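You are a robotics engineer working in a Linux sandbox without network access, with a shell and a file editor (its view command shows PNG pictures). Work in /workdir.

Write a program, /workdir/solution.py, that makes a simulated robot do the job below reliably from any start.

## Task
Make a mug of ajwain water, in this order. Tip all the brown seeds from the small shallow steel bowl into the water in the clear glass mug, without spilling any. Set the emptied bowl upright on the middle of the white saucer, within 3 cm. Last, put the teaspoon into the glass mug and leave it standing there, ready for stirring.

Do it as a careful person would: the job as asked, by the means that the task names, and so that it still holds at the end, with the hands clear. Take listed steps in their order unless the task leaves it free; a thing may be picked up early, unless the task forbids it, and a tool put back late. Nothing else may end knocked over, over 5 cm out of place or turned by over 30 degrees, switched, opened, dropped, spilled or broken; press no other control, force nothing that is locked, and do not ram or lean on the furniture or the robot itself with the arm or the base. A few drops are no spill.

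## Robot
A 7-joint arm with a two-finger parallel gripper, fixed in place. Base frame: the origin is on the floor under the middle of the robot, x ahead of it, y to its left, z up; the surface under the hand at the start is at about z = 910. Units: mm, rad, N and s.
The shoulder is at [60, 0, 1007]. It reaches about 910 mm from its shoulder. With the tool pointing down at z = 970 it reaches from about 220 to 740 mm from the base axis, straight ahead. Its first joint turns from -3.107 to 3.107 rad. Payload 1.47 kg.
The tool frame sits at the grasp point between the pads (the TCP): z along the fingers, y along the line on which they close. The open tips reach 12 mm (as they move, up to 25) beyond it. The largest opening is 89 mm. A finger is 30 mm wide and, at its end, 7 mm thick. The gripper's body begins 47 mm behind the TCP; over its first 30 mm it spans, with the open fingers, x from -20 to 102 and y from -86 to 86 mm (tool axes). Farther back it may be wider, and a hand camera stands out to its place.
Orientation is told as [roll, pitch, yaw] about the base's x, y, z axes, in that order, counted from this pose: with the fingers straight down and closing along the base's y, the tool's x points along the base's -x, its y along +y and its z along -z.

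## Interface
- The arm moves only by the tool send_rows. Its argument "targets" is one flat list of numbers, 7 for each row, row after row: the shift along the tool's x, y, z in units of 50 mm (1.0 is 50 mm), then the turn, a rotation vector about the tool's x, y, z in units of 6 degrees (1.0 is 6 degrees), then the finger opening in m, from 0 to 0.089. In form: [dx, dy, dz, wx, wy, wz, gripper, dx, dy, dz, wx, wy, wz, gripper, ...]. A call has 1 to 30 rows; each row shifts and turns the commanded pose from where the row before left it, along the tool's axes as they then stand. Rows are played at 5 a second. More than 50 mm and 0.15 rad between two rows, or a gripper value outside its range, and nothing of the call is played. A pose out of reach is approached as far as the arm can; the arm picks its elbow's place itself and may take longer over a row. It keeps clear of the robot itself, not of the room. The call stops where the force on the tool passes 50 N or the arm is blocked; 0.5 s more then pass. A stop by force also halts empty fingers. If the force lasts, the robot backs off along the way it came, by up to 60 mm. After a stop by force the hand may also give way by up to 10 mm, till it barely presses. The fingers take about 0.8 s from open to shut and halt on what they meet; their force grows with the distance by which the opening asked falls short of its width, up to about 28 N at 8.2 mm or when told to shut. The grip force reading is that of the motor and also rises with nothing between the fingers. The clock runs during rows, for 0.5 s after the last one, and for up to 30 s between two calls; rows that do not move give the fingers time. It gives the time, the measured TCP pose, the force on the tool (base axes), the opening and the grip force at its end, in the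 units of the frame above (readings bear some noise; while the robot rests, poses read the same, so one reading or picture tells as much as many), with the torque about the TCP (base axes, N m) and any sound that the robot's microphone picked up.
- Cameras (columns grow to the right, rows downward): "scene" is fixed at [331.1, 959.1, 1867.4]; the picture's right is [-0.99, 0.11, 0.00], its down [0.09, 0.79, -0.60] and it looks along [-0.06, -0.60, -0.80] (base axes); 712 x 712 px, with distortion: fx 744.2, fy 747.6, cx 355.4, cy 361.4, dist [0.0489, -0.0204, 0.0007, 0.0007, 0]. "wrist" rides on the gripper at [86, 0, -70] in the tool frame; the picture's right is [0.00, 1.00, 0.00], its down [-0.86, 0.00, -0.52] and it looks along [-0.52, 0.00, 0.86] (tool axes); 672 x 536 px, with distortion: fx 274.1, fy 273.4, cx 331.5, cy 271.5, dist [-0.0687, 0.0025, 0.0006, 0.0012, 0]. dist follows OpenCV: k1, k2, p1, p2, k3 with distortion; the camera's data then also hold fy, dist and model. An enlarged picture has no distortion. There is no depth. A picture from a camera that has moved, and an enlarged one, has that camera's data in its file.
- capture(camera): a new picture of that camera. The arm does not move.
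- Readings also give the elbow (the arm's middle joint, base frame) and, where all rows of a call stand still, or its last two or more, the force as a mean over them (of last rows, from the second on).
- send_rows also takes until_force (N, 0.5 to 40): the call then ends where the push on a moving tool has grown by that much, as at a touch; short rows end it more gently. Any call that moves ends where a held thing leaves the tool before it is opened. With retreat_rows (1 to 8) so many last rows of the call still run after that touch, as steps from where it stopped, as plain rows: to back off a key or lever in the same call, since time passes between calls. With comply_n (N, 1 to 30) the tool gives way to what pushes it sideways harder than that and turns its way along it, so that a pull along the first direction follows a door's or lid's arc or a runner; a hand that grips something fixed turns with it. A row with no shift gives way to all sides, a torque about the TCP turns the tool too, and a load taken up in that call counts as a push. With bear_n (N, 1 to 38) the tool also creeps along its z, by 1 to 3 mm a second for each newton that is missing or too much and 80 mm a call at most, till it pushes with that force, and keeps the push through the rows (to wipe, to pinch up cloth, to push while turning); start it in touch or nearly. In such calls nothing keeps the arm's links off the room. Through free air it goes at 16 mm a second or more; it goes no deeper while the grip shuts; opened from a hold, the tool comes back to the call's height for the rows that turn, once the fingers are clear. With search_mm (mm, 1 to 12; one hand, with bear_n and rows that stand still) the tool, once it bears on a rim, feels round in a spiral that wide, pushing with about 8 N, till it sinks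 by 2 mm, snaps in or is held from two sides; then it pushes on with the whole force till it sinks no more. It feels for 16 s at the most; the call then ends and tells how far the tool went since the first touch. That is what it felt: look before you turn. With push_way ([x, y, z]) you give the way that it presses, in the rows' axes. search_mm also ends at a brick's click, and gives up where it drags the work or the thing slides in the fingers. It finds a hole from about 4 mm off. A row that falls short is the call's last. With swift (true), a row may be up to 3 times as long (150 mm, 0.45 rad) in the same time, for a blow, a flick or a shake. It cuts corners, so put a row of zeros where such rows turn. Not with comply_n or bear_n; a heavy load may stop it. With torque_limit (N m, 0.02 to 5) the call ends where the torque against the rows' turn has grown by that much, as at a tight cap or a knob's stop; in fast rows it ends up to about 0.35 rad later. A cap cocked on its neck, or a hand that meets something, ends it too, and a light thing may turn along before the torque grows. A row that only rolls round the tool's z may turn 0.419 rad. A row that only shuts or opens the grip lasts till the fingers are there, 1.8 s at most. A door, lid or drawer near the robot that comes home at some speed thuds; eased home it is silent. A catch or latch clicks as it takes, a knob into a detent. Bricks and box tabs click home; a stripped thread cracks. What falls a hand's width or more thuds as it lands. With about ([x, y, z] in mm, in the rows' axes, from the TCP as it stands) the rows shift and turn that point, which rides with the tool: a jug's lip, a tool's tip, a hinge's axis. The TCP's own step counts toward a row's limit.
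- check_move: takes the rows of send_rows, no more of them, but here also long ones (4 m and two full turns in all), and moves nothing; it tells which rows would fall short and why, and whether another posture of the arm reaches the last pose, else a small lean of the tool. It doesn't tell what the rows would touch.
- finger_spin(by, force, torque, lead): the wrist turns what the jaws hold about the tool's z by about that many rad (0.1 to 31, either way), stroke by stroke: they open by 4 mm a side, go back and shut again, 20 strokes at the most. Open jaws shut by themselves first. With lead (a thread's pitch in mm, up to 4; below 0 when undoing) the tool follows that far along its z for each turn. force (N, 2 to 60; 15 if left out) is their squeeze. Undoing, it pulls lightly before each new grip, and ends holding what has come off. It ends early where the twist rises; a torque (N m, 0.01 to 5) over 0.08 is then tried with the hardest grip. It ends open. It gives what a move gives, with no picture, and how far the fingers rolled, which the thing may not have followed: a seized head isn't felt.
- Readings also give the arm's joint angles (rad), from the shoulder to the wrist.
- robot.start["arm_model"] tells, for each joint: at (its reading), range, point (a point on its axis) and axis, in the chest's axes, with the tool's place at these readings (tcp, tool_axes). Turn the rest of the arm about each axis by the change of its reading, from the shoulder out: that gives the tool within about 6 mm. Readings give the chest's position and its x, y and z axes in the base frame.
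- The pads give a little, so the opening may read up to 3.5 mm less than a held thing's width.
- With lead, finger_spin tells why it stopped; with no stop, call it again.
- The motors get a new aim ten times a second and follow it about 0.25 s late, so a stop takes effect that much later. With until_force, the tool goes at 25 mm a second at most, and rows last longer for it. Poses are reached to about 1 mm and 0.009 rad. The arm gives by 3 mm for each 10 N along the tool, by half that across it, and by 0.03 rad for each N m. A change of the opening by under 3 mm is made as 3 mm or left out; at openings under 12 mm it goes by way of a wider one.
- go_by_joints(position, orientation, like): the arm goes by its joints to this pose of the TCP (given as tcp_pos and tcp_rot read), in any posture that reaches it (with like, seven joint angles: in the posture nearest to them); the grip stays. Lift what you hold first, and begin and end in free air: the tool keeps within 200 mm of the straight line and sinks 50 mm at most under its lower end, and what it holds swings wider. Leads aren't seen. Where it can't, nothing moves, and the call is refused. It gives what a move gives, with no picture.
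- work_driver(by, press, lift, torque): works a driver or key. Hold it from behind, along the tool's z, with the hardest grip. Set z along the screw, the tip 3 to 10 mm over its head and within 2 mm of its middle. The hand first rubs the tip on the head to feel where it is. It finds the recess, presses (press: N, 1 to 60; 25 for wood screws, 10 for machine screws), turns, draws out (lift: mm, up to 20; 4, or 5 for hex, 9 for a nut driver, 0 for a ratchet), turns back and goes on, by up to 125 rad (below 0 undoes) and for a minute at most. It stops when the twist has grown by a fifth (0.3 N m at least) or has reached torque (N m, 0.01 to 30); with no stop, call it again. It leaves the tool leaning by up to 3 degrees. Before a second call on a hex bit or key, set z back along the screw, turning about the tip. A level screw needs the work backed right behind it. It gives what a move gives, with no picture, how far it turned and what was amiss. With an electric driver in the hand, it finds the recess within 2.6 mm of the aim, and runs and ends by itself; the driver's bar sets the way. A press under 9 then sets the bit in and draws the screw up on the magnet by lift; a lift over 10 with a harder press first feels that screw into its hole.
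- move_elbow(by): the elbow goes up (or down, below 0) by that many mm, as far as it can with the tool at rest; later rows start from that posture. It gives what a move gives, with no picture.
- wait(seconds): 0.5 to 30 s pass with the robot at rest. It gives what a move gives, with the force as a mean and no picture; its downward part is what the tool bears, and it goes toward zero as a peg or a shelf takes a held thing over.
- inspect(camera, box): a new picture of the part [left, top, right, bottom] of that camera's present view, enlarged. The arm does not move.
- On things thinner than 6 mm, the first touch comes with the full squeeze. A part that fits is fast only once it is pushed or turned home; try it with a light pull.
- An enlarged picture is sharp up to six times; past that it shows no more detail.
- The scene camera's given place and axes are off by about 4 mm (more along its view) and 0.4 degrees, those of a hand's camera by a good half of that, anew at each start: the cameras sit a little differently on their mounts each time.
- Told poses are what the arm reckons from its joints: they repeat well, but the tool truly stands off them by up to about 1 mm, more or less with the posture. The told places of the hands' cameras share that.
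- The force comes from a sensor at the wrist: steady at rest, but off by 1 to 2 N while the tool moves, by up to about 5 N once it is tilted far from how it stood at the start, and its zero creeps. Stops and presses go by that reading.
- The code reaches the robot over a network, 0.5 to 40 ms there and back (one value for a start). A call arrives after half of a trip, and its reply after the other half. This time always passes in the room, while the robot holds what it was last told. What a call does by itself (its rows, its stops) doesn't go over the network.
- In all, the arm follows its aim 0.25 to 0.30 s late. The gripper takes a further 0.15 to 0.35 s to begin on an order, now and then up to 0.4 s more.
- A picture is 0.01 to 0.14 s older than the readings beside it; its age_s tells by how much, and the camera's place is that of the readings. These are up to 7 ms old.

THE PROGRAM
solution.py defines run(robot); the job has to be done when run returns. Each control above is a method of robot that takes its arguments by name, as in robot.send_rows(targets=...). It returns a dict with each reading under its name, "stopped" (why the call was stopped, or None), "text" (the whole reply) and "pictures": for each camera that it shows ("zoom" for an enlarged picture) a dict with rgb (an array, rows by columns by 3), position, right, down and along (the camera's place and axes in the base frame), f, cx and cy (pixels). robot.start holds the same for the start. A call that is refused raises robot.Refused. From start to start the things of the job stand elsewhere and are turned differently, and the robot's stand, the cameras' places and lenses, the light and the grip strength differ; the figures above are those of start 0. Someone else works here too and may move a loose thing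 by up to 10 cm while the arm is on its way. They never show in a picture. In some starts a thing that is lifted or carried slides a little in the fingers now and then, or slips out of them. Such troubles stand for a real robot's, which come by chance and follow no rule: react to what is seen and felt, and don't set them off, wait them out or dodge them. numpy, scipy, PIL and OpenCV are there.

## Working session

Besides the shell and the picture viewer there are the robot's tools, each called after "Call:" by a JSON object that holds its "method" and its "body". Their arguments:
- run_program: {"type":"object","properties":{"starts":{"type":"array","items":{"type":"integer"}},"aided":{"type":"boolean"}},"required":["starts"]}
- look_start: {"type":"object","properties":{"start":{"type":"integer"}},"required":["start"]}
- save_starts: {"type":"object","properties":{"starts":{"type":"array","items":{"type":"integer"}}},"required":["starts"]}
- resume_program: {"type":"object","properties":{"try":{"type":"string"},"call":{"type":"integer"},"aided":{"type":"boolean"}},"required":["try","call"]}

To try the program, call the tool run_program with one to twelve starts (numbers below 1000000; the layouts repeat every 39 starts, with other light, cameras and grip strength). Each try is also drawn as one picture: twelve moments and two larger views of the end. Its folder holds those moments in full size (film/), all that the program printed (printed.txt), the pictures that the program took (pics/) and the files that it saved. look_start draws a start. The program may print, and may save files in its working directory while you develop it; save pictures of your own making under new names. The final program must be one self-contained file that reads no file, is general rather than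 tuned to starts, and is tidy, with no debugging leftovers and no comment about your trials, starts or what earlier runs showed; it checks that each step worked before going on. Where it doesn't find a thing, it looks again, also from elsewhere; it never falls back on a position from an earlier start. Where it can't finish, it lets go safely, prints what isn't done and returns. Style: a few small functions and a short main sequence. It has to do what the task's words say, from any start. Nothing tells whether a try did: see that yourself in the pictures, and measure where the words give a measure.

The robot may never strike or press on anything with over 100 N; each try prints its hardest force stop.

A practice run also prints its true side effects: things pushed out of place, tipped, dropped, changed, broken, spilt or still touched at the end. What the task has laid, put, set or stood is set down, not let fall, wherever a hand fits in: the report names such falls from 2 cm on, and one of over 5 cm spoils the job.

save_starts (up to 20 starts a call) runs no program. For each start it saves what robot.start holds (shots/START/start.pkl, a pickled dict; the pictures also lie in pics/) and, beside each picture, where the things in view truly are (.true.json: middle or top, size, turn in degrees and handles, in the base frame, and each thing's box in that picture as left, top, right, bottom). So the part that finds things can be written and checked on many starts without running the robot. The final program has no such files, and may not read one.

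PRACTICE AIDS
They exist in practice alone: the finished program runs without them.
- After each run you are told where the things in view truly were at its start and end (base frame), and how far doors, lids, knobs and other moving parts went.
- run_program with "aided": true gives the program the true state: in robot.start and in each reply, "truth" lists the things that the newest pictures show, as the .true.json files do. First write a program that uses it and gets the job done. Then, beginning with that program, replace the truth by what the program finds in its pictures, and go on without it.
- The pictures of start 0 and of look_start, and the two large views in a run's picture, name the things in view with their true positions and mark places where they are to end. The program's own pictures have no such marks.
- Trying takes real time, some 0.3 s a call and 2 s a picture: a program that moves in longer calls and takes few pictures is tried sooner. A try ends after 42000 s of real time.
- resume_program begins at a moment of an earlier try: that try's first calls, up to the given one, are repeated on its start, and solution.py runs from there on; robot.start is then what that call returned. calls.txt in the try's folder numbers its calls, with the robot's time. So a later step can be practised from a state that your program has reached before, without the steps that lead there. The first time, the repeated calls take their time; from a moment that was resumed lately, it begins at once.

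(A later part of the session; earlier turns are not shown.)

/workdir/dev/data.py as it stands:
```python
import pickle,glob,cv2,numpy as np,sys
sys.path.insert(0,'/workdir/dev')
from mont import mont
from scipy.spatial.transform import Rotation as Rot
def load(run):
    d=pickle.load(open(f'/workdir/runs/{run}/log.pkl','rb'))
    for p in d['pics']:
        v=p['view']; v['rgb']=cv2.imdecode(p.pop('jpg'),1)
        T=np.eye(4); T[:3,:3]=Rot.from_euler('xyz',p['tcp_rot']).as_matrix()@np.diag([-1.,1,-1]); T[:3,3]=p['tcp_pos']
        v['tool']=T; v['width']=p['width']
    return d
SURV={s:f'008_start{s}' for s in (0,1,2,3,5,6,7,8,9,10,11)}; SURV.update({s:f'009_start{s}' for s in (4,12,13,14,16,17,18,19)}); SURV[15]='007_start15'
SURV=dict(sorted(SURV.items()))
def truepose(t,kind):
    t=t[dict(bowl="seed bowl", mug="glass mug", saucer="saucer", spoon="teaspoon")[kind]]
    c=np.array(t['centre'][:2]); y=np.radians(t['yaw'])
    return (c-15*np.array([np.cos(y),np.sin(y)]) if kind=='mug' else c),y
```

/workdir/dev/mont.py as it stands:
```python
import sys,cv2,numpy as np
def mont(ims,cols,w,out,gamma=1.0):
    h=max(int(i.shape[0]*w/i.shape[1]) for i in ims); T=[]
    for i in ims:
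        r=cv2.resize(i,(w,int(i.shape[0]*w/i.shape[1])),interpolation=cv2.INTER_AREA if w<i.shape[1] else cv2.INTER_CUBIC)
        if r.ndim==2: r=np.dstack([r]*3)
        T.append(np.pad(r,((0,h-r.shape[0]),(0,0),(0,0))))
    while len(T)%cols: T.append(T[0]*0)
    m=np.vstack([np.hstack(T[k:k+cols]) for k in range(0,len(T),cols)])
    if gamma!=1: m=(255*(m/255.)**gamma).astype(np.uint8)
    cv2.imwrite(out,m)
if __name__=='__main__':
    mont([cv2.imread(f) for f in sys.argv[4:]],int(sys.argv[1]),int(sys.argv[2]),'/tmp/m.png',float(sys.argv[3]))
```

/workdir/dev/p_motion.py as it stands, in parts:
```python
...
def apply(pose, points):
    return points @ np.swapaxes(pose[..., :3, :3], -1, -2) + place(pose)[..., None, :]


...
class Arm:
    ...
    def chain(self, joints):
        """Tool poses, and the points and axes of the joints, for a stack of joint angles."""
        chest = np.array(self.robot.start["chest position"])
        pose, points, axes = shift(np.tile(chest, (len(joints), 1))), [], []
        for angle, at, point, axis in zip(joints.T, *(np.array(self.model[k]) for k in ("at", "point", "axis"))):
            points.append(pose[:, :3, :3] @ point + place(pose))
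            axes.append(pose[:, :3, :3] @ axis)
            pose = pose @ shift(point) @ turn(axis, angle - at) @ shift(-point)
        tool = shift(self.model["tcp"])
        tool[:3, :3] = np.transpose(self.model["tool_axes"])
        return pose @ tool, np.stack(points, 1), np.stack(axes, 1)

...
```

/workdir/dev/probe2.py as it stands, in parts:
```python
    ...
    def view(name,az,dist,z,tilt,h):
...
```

View /tmp/m.png

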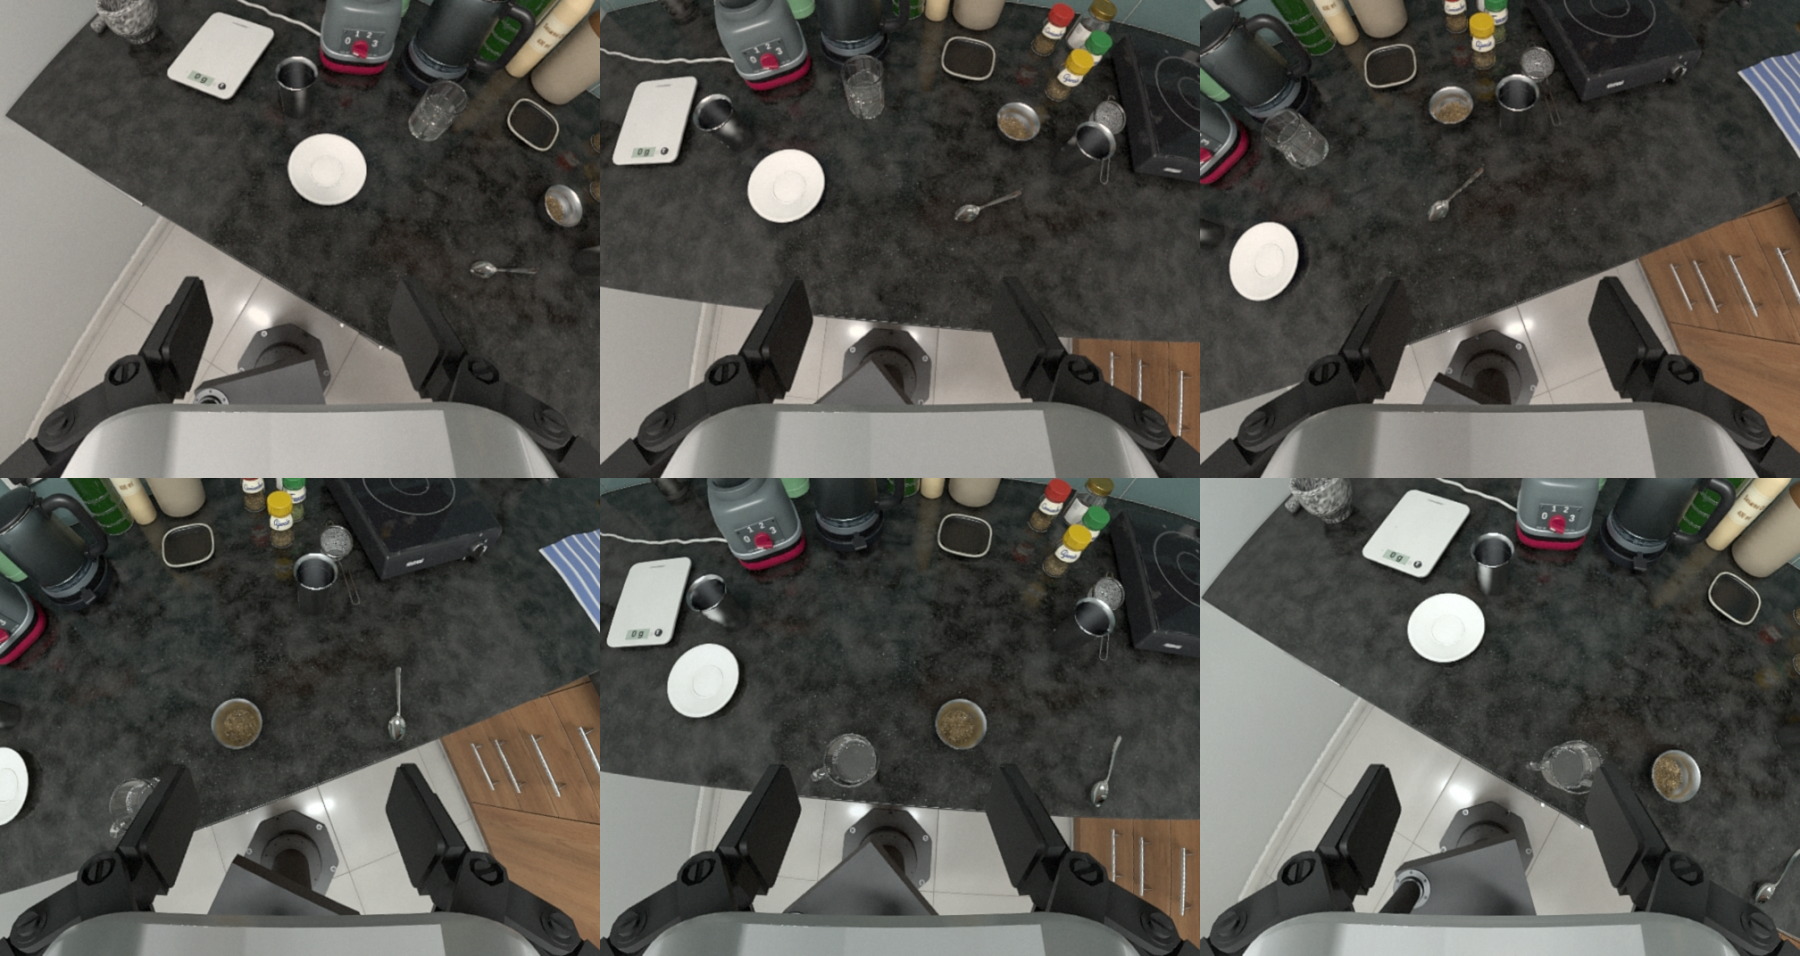

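```bash
cd /workdir; cat > dev/v1.py <<'E'
import sys; sys.path.insert(0,'/workdir/dev')
from p_motion import *
from data import *
def project(view, points):
    x, y, z = np.moveaxis((points - view["position"]) @ np.transpose([view["right"], view["down"], view["along"]]), -1, 0)
    z = np.maximum(z, 1.0); x, y = np.clip(x / z,-1.8,1.8), np.clip(y / z,-1.8,1.8)
    k1, k2, p1, p2, k3 = view.get("dist", np.zeros(5)); r2 = x * x + y * y
    g = 1 + r2 * (k1 + r2 * (k2 + r2 * k3))
    return np.stack([view["f"] * (x * g + 2 * p1 * x * y + p2 * (r2 + 2 * x * x)) + view["cx"],
                     view.get("fy", view["f"]) * (y * g + p1 * (r2 + 2 * y * y) + 2 * p2 * x * y) + view["cy"]], -1).astype(np.float32)
def clear_of_hand(view):
    mask=np.ones(view['rgb'].shape[:2],np.uint8); w=view['width']/2
    tip=25.5-13*(w/44.5)**3
    parts=[[(x,s*y,z) for x in (-18,18) for y,z in ((w-2,tip+3),(w+10,tip+3),(w+18,tip-35),(w-2,tip-40))] for s in (-1,1)]
    parts+=[[(x,s*y,z) for x in (-14,14) for y,z in ((w-2,tip-35),(w+20,tip-35),(w+52,-50),(0,-50))] for s in (-1,1)]
    parts+=[[(x,y,z) for x in (-20,24) for y in (-62,62) for z in (-44,-90)]]
    for p in parts:
        u=project(view,apply(view['tool'],np.array(p,float))); cv2.fillConvexPoly(mask,cv2.convexHull(u.astype(np.int32)),0)
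    return mask
def grid(x0,x1,y0,y1,c): return np.stack(np.meshgrid(np.arange(x0,x1,c),np.arange(y0,y1,c),indexing='ij'),-1)
def warp(view,G,z,img):
    u=project(view,np.dstack([G,np.full(G.shape[:2],z)]))
    return cv2.remap(img,u,None,cv2.INTER_LINEAR)
if __name__=='__main__':
  out=[]
  for s in map(int,sys.argv[1:]):
    d=load(SURV[s]); V=[p['view'] for p in d['pics'] if 'survey' in p['where']]
    G=grid(-200,1100,-700,1100,2.)
    W=[];M=[]
    for v in V:
        v['mask']=clear_of_hand(v)
        g=cv2.cvtColor(v['rgb'],cv2.COLOR_RGB2GRAY).astype(np.float32)
        w=np.log(warp(v,G,910,g)+10); m=cv2.erode(warp(v,G,910,v['mask']),np.ones((9,9)))
        W.append(cv2.GaussianBlur(w,(0,0),1.0)-cv2.GaussianBlur(w,(0,0),4)); M.append(m>0)
    bl=lambda a:cv2.GaussianBlur(a,(0,0),5)
    E=[bl(w*w) for w in W]
    best=np.full((len(V),)+G.shape[:2],-1.)
    for i in range(len(V)):
        for j in range(i+1,min(i+3,len(V))):
            n=2*bl(W[i]*W[j])/(E[i]+E[j]+1e-5); n[~(M[i]&M[j])]=-1
            best[i]=np.maximum(best[i],n); best[j]=np.maximum(best[j],n)
    col=np.ma.median(np.ma.array([warp(v,G,910,v['rgb']) for v in V],mask=~np.repeat(np.array(M)[...,None],3,-1)),0).filled(0).astype(np.uint8)[...,::-1]
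    out+=[(255*(col/255)**.7).astype(np.uint8),cv2.applyColorMap((np.clip(best.max(0),0,1)*255).astype(np.uint8),cv2.COLORMAP_JET)]
  v=V[3]; o=v['rgb'][...,::-1].copy(); o[v['mask']==0,2]=160; out.append(o)
  mont(out,2,800,'/tmp/m.png')
E
python3 dev/v1.py 16 8
```

```text
(no output)
```

View /tmp/m.png

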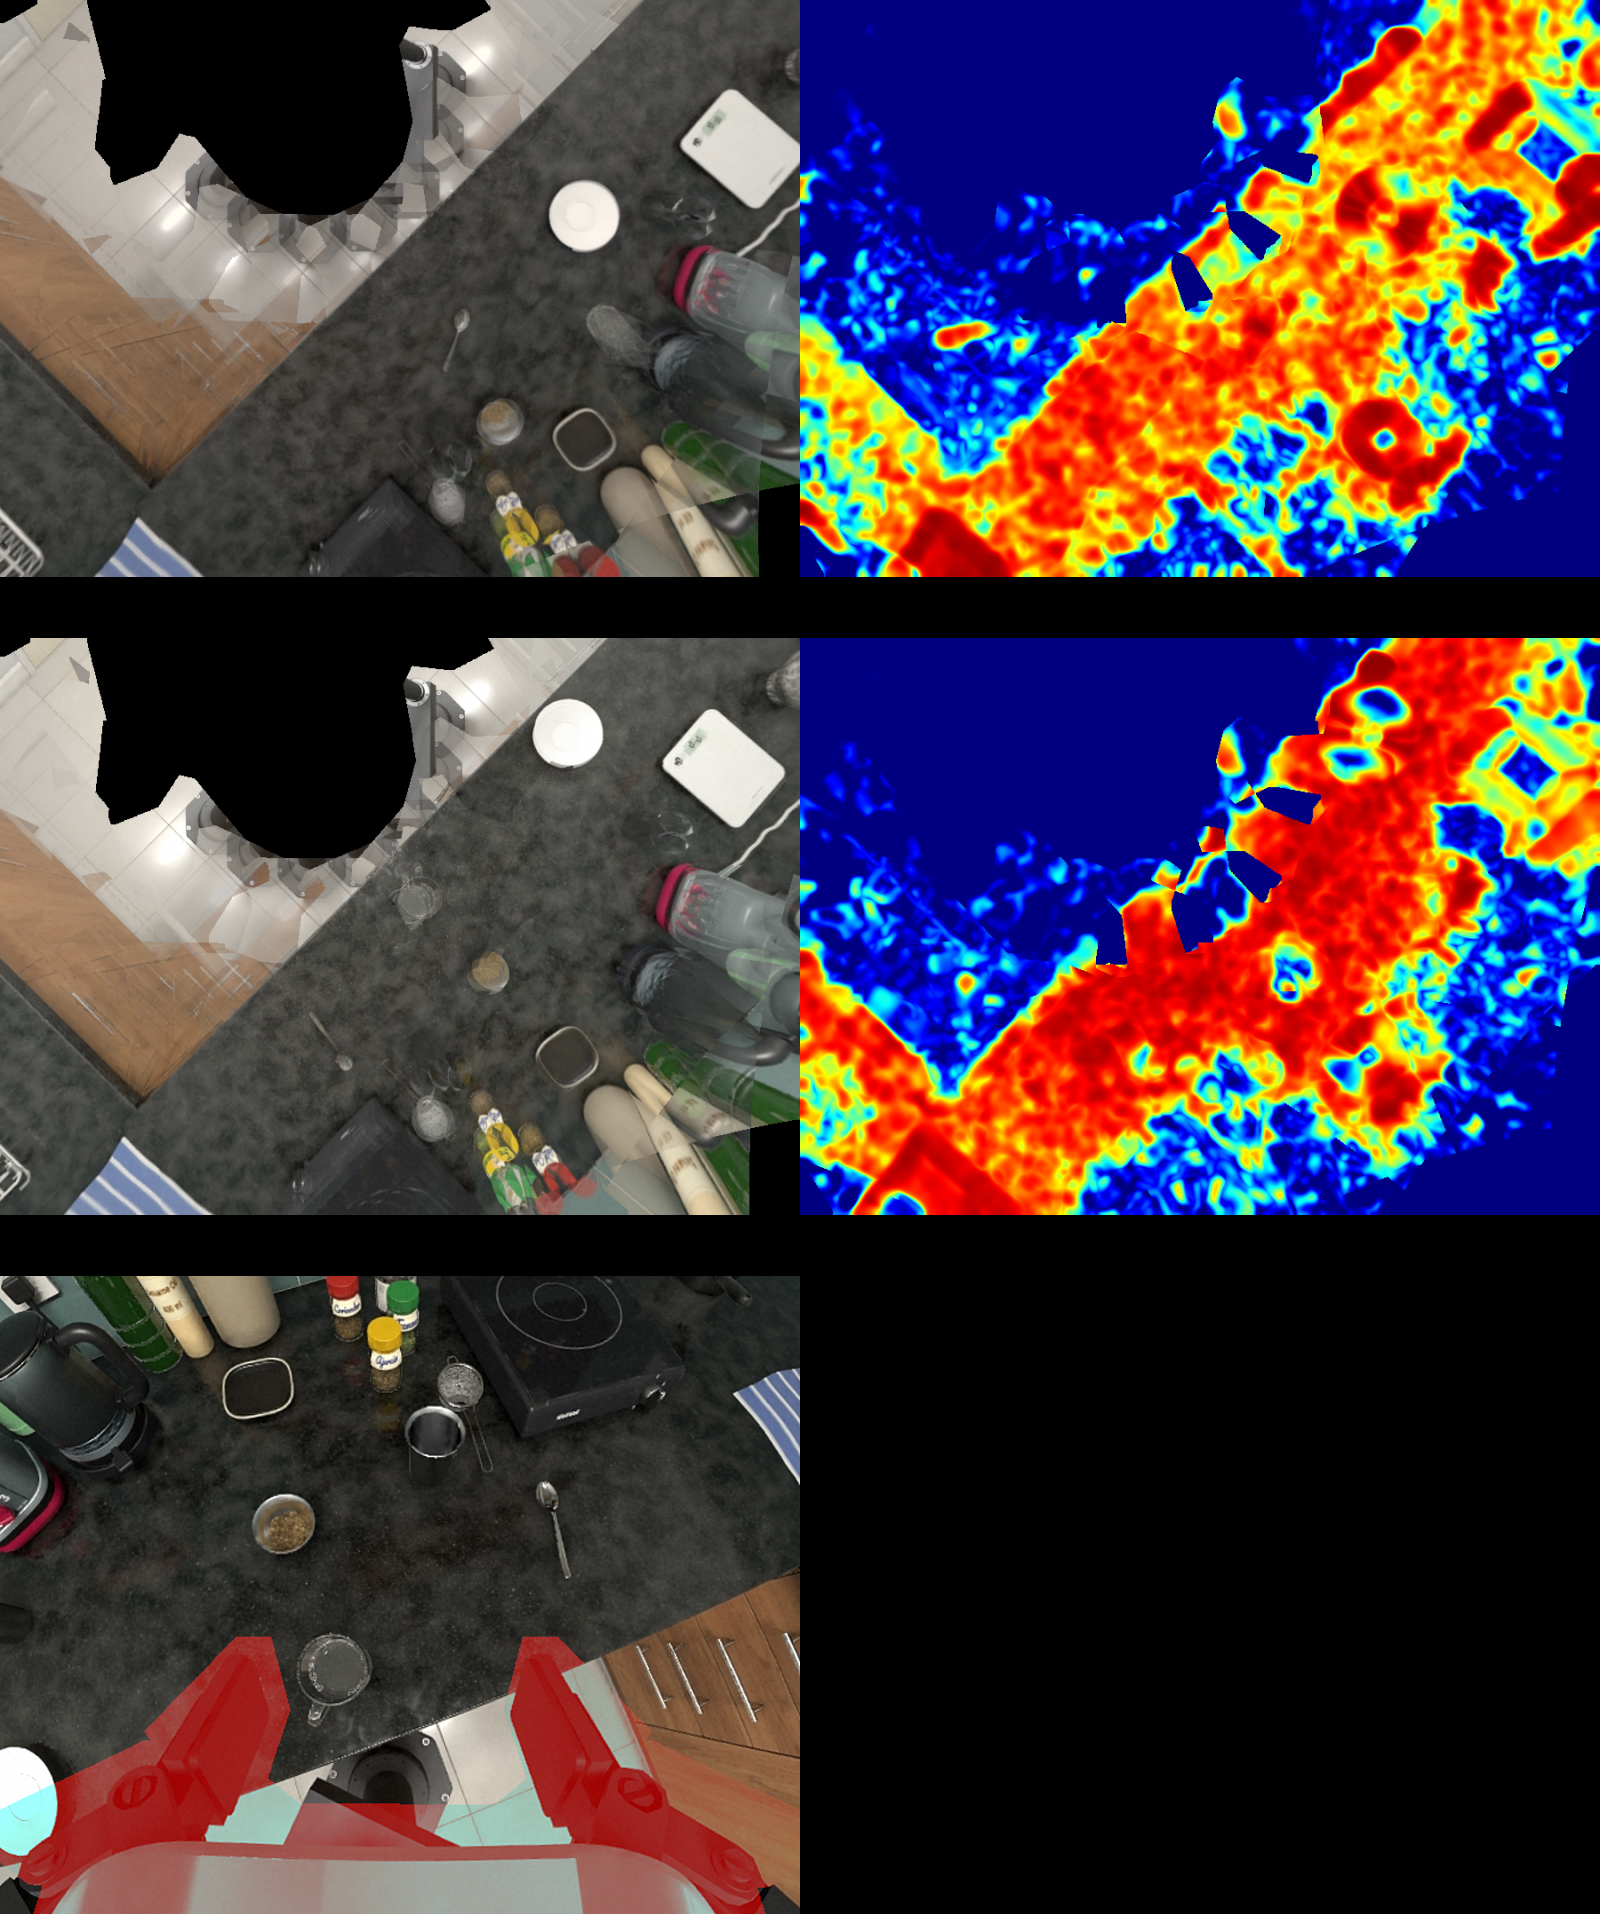

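```bash
cd /workdir; ls; ls dev; cat dev/p_motion.py
```

```text
dev
pics
runs
shots
solution.py
start0
base.py
data.py
mont.py
p_log.py
p_motion.py
p_task0.py
probe1.py
probe2.py
probe3.py
probe4.py
probe5.py
v1.py
"""Ajwain water: tip the seeds into the mug, set the bowl on the saucer, stand the spoon in the mug.

Units are mm, rad and N. A pose is a 4 x 4 matrix in the base frame; most helpers take stacks of them.
"""
from itertools import product

import cv2
import numpy as np
from scipy import ndimage
from scipy.spatial.transform import Rotation

COUNTER = 910.0
X, Y, Z = np.eye(3)
DOWN = np.diag([1.0, -1.0, -1.0, 1.0])
CAMERA = np.array([86.0, 0.0, -70.0])
TIP = 25.0
OPEN, AJAR, SHUT = 0.089, 0.028, 0.0
inv, deg = np.linalg.inv, np.radians


class Trouble(Exception):
    """A step did not work."""


class Slipped(Trouble):
    """The fingers have lost what they held."""


# ---------------------------------------------------------------- poses

def shift(vector):
    vector = np.asarray(vector, float)
    pose = np.tile(np.eye(4), vector.shape[:-1] + (1, 1))
    pose[..., :3, 3] = vector
    return pose


def turn(axis, angle=1.0):
    vector = np.asarray(angle, float)[..., None] * axis
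    pose = shift(0 * vector)
    pose[..., :3, :3] = Rotation.from_rotvec(vector.reshape(-1, 3)).as_matrix().reshape(vector.shape + (3,))
    return pose


def rotvec(pose):
    return Rotation.from_matrix(pose[..., :3, :3].reshape(-1, 3, 3)).as_rotvec().reshape(pose.shape[:-2] + (3,))


def place(pose):
    return pose[..., :3, 3]


def apply(pose, points):
    return points @ np.swapaxes(pose[..., :3, :3], -1, -2) + place(pose)[..., None, :]


def gap(a, b):
    """Distance and angle between two poses."""
    step = inv(a) @ b
    return np.linalg.norm(place(step), axis=-1), np.linalg.norm(rotvec(step), axis=-1)


def split(pose, twist):
    """Place, heading and lean of a tool pose; the heading lies within half a turn of bearing + twist."""
    upright = pose @ DOWN
    heading = np.arctan2(upright[..., 1, 0] - upright[..., 0, 1], upright[..., 0, 0] + upright[..., 1, 1])
    middle = np.arctan2(pose[..., 1, 3], pose[..., 0, 3]) + twist
    heading = middle + (heading - middle + np.pi) % (2 * np.pi) - np.pi
    return np.concatenate([place(pose), heading[..., None], rotvec(turn(Z, -heading) @ upright)], -1)


def join(parts):
    return shift(parts[..., :3]) @ turn(Z, parts[..., 3]) @ turn(parts[..., 4:]) @ DOWN


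def fill_in(start, goals, step, swing):
    """Poses from start through the goals, at most step mm and swing rad apart."""
    path = []
    for goal in goals:
        distance, angle = gap(start, goal)
        count = int(max(distance / step, angle / swing)) + 1
        share = np.arange(1, count + 1)[:, None] / count
        path += list(shift(share * (place(goal) - place(start))) @ start @ turn(share * rotvec(inv(start) @ goal)))
        start = goal
    return path


# ---------------------------------------------------------------- the arm

class Arm:
    """Sends rows, and keeps the commanded pose, the grip and the last readings."""

    def __init__(self, robot):
        self.robot, self.model = robot, robot.start["arm_model"]
        self.grip, self.holding, self.pose = OPEN, False, np.eye(4)
        self.read(robot.start, None)

    def read(self, reply, aim):
        self.reply, self.joints = reply, np.array(reply["joint angles"])
        roll, pitch, yaw = reply["tcp_rot"]
        self.measured = shift(reply["tcp_pos"]) @ turn(Z, yaw) @ turn(Y, pitch) @ turn(X, roll) @ turn(Y, np.pi)
        arrived = aim is not None and np.all(np.array(gap(aim, self.measured)) < (3.0, 0.025))
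        self.pose = aim if arrived else self.measured
        return arrived

    def rows(self, path):
        steps = inv([self.pose, *path[:-1]]) @ path
        return np.c_[place(steps) / 50, rotvec(steps) / deg(6), np.full(len(path), self.grip)].ravel().tolist()

    def move(self, *goals, step=35.0, swing=0.12, touch=None):
        """Goes through the goals. With touch (N) it stops at a contact, and tells whether there was one."""
        path = fill_in(self.pose, goals, step, swing)
        for first in range(0, len(path), 30):
            part = path[first:first + 30]
            reply = self.robot.send_rows(targets=self.rows(part), **({"until_force": touch} if touch else {}))
            self.read(reply, None if reply["stopped"] else part[-1])
            if self.holding and reply["width"] < 1.5:
                self.holding = False
                raise Slipped("it slipped out of the fingers")
            if reply["stopped"] and touch:
                return True
            if reply["stopped"] or gap(part[-1], self.measured)[0] > 8:
                raise Trouble(reply["stopped"] or "the arm fell short of its aim")
        return False

    def set_grip(self, opening):
        self.grip, self.holding = opening, False
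        self.move(*[self.pose] * 4)

    def arc(self, goals, count):
        """Straight ways to the goals on which the wrist never winds through its stop."""
        start, ends = split(self.pose, -self.joints[6]), split(goals, 0.0)[..., None, :]
        share = (1 - np.cos(np.linspace(0, np.pi, count + 1)[1:, None])) / 2
        return join(start + share * (ends - start))

    def travel(self, goal, step=40.0):
        distance, angle = np.sum(gap(*(lambda way: (way[:-1], way[1:]))(self.arc(goal, 20))), axis=1)
        self.move(*self.arc(goal, int(1.6 * max(distance / step, angle / 0.14)) + 2), step=48, swing=0.148)

    def picture(self):
        return self.robot.capture(camera="wrist")["pictures"]["wrist"]

    def chain(self, joints):
        """Tool poses, and the points and axes of the joints, for a stack of joint angles."""
        chest = np.array(self.robot.start["chest position"])
        pose, points, axes = shift(np.tile(chest, (len(joints), 1))), [], []
        for angle, at, point, axis in zip(joints.T, *(np.array(self.model[k]) for k in ("at", "point", "axis"))):
            points.append(pose[:, :3, :3] @ point + place(pose))
            axes.append(pose[:, :3, :3] @ axis)
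            pose = pose @ shift(point) @ turn(axis, angle - at) @ shift(-point)
        tool = shift(self.model["tcp"])
        tool[:3, :3] = np.transpose(self.model["tool_axes"])
        return pose @ tool, np.stack(points, 1), np.stack(axes, 1)

    def strain(self, paths):
        """For each path, how far following it would take the arm from an easy posture."""
        joints = np.tile(self.joints, (len(paths), 1))
        low, high = np.transpose(self.model["range"]) + [[0, 0, 0, 0.3, 0, 0, -0.45], [0, 0, 0, -0.2, 0, 0, 0.45]]
        cost = np.zeros(len(paths))
        for goal in np.swapaxes(paths, 0, 1):
            before = joints
            for _ in range(3):
                tool, points, axes = self.chain(joints)
                error = np.c_[(place(goal) - place(tool)) / 300, rotvec(goal @ inv(tool))]
                slope = np.concatenate([np.cross(axes, place(tool)[:, None] - points) / 300, axes], -1)
                square = np.swapaxes(slope, 1, 2) @ slope + 0.002 * np.eye(6)
                joints = joints + np.clip((slope @ np.linalg.solve(square, error[..., None]))[..., 0], -0.4, 0.4)
            room = np.minimum(joints - low, high - joints)
            cost += 300 * np.linalg.norm(error, axis=1) ** 2 * 10 + 20 * np.sum(np.maximum(0.45 - room, 0) ** 2, axis=1)
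            cost += 0.5 * np.sum((joints - before)[:, :6] ** 2, axis=1) + 0.1 * np.abs(joints - before)[:, 6]
        return cost

    def choose(self, ways, cost):
        """The number of the cheapest of these series of poses that the arm can follow from where it is."""
        paths = np.concatenate([self.arc(ways[:, 0], 10), ways[:, 1:]], 1)
        cost = cost + self.strain(paths)
        for number in np.argsort(cost)[:12]:
            if "would fall short" not in self.robot.check_move(targets=self.rows(paths[number])):
                self.last_cost = cost[number]
                return number
        raise Trouble("it is out of reach")
```

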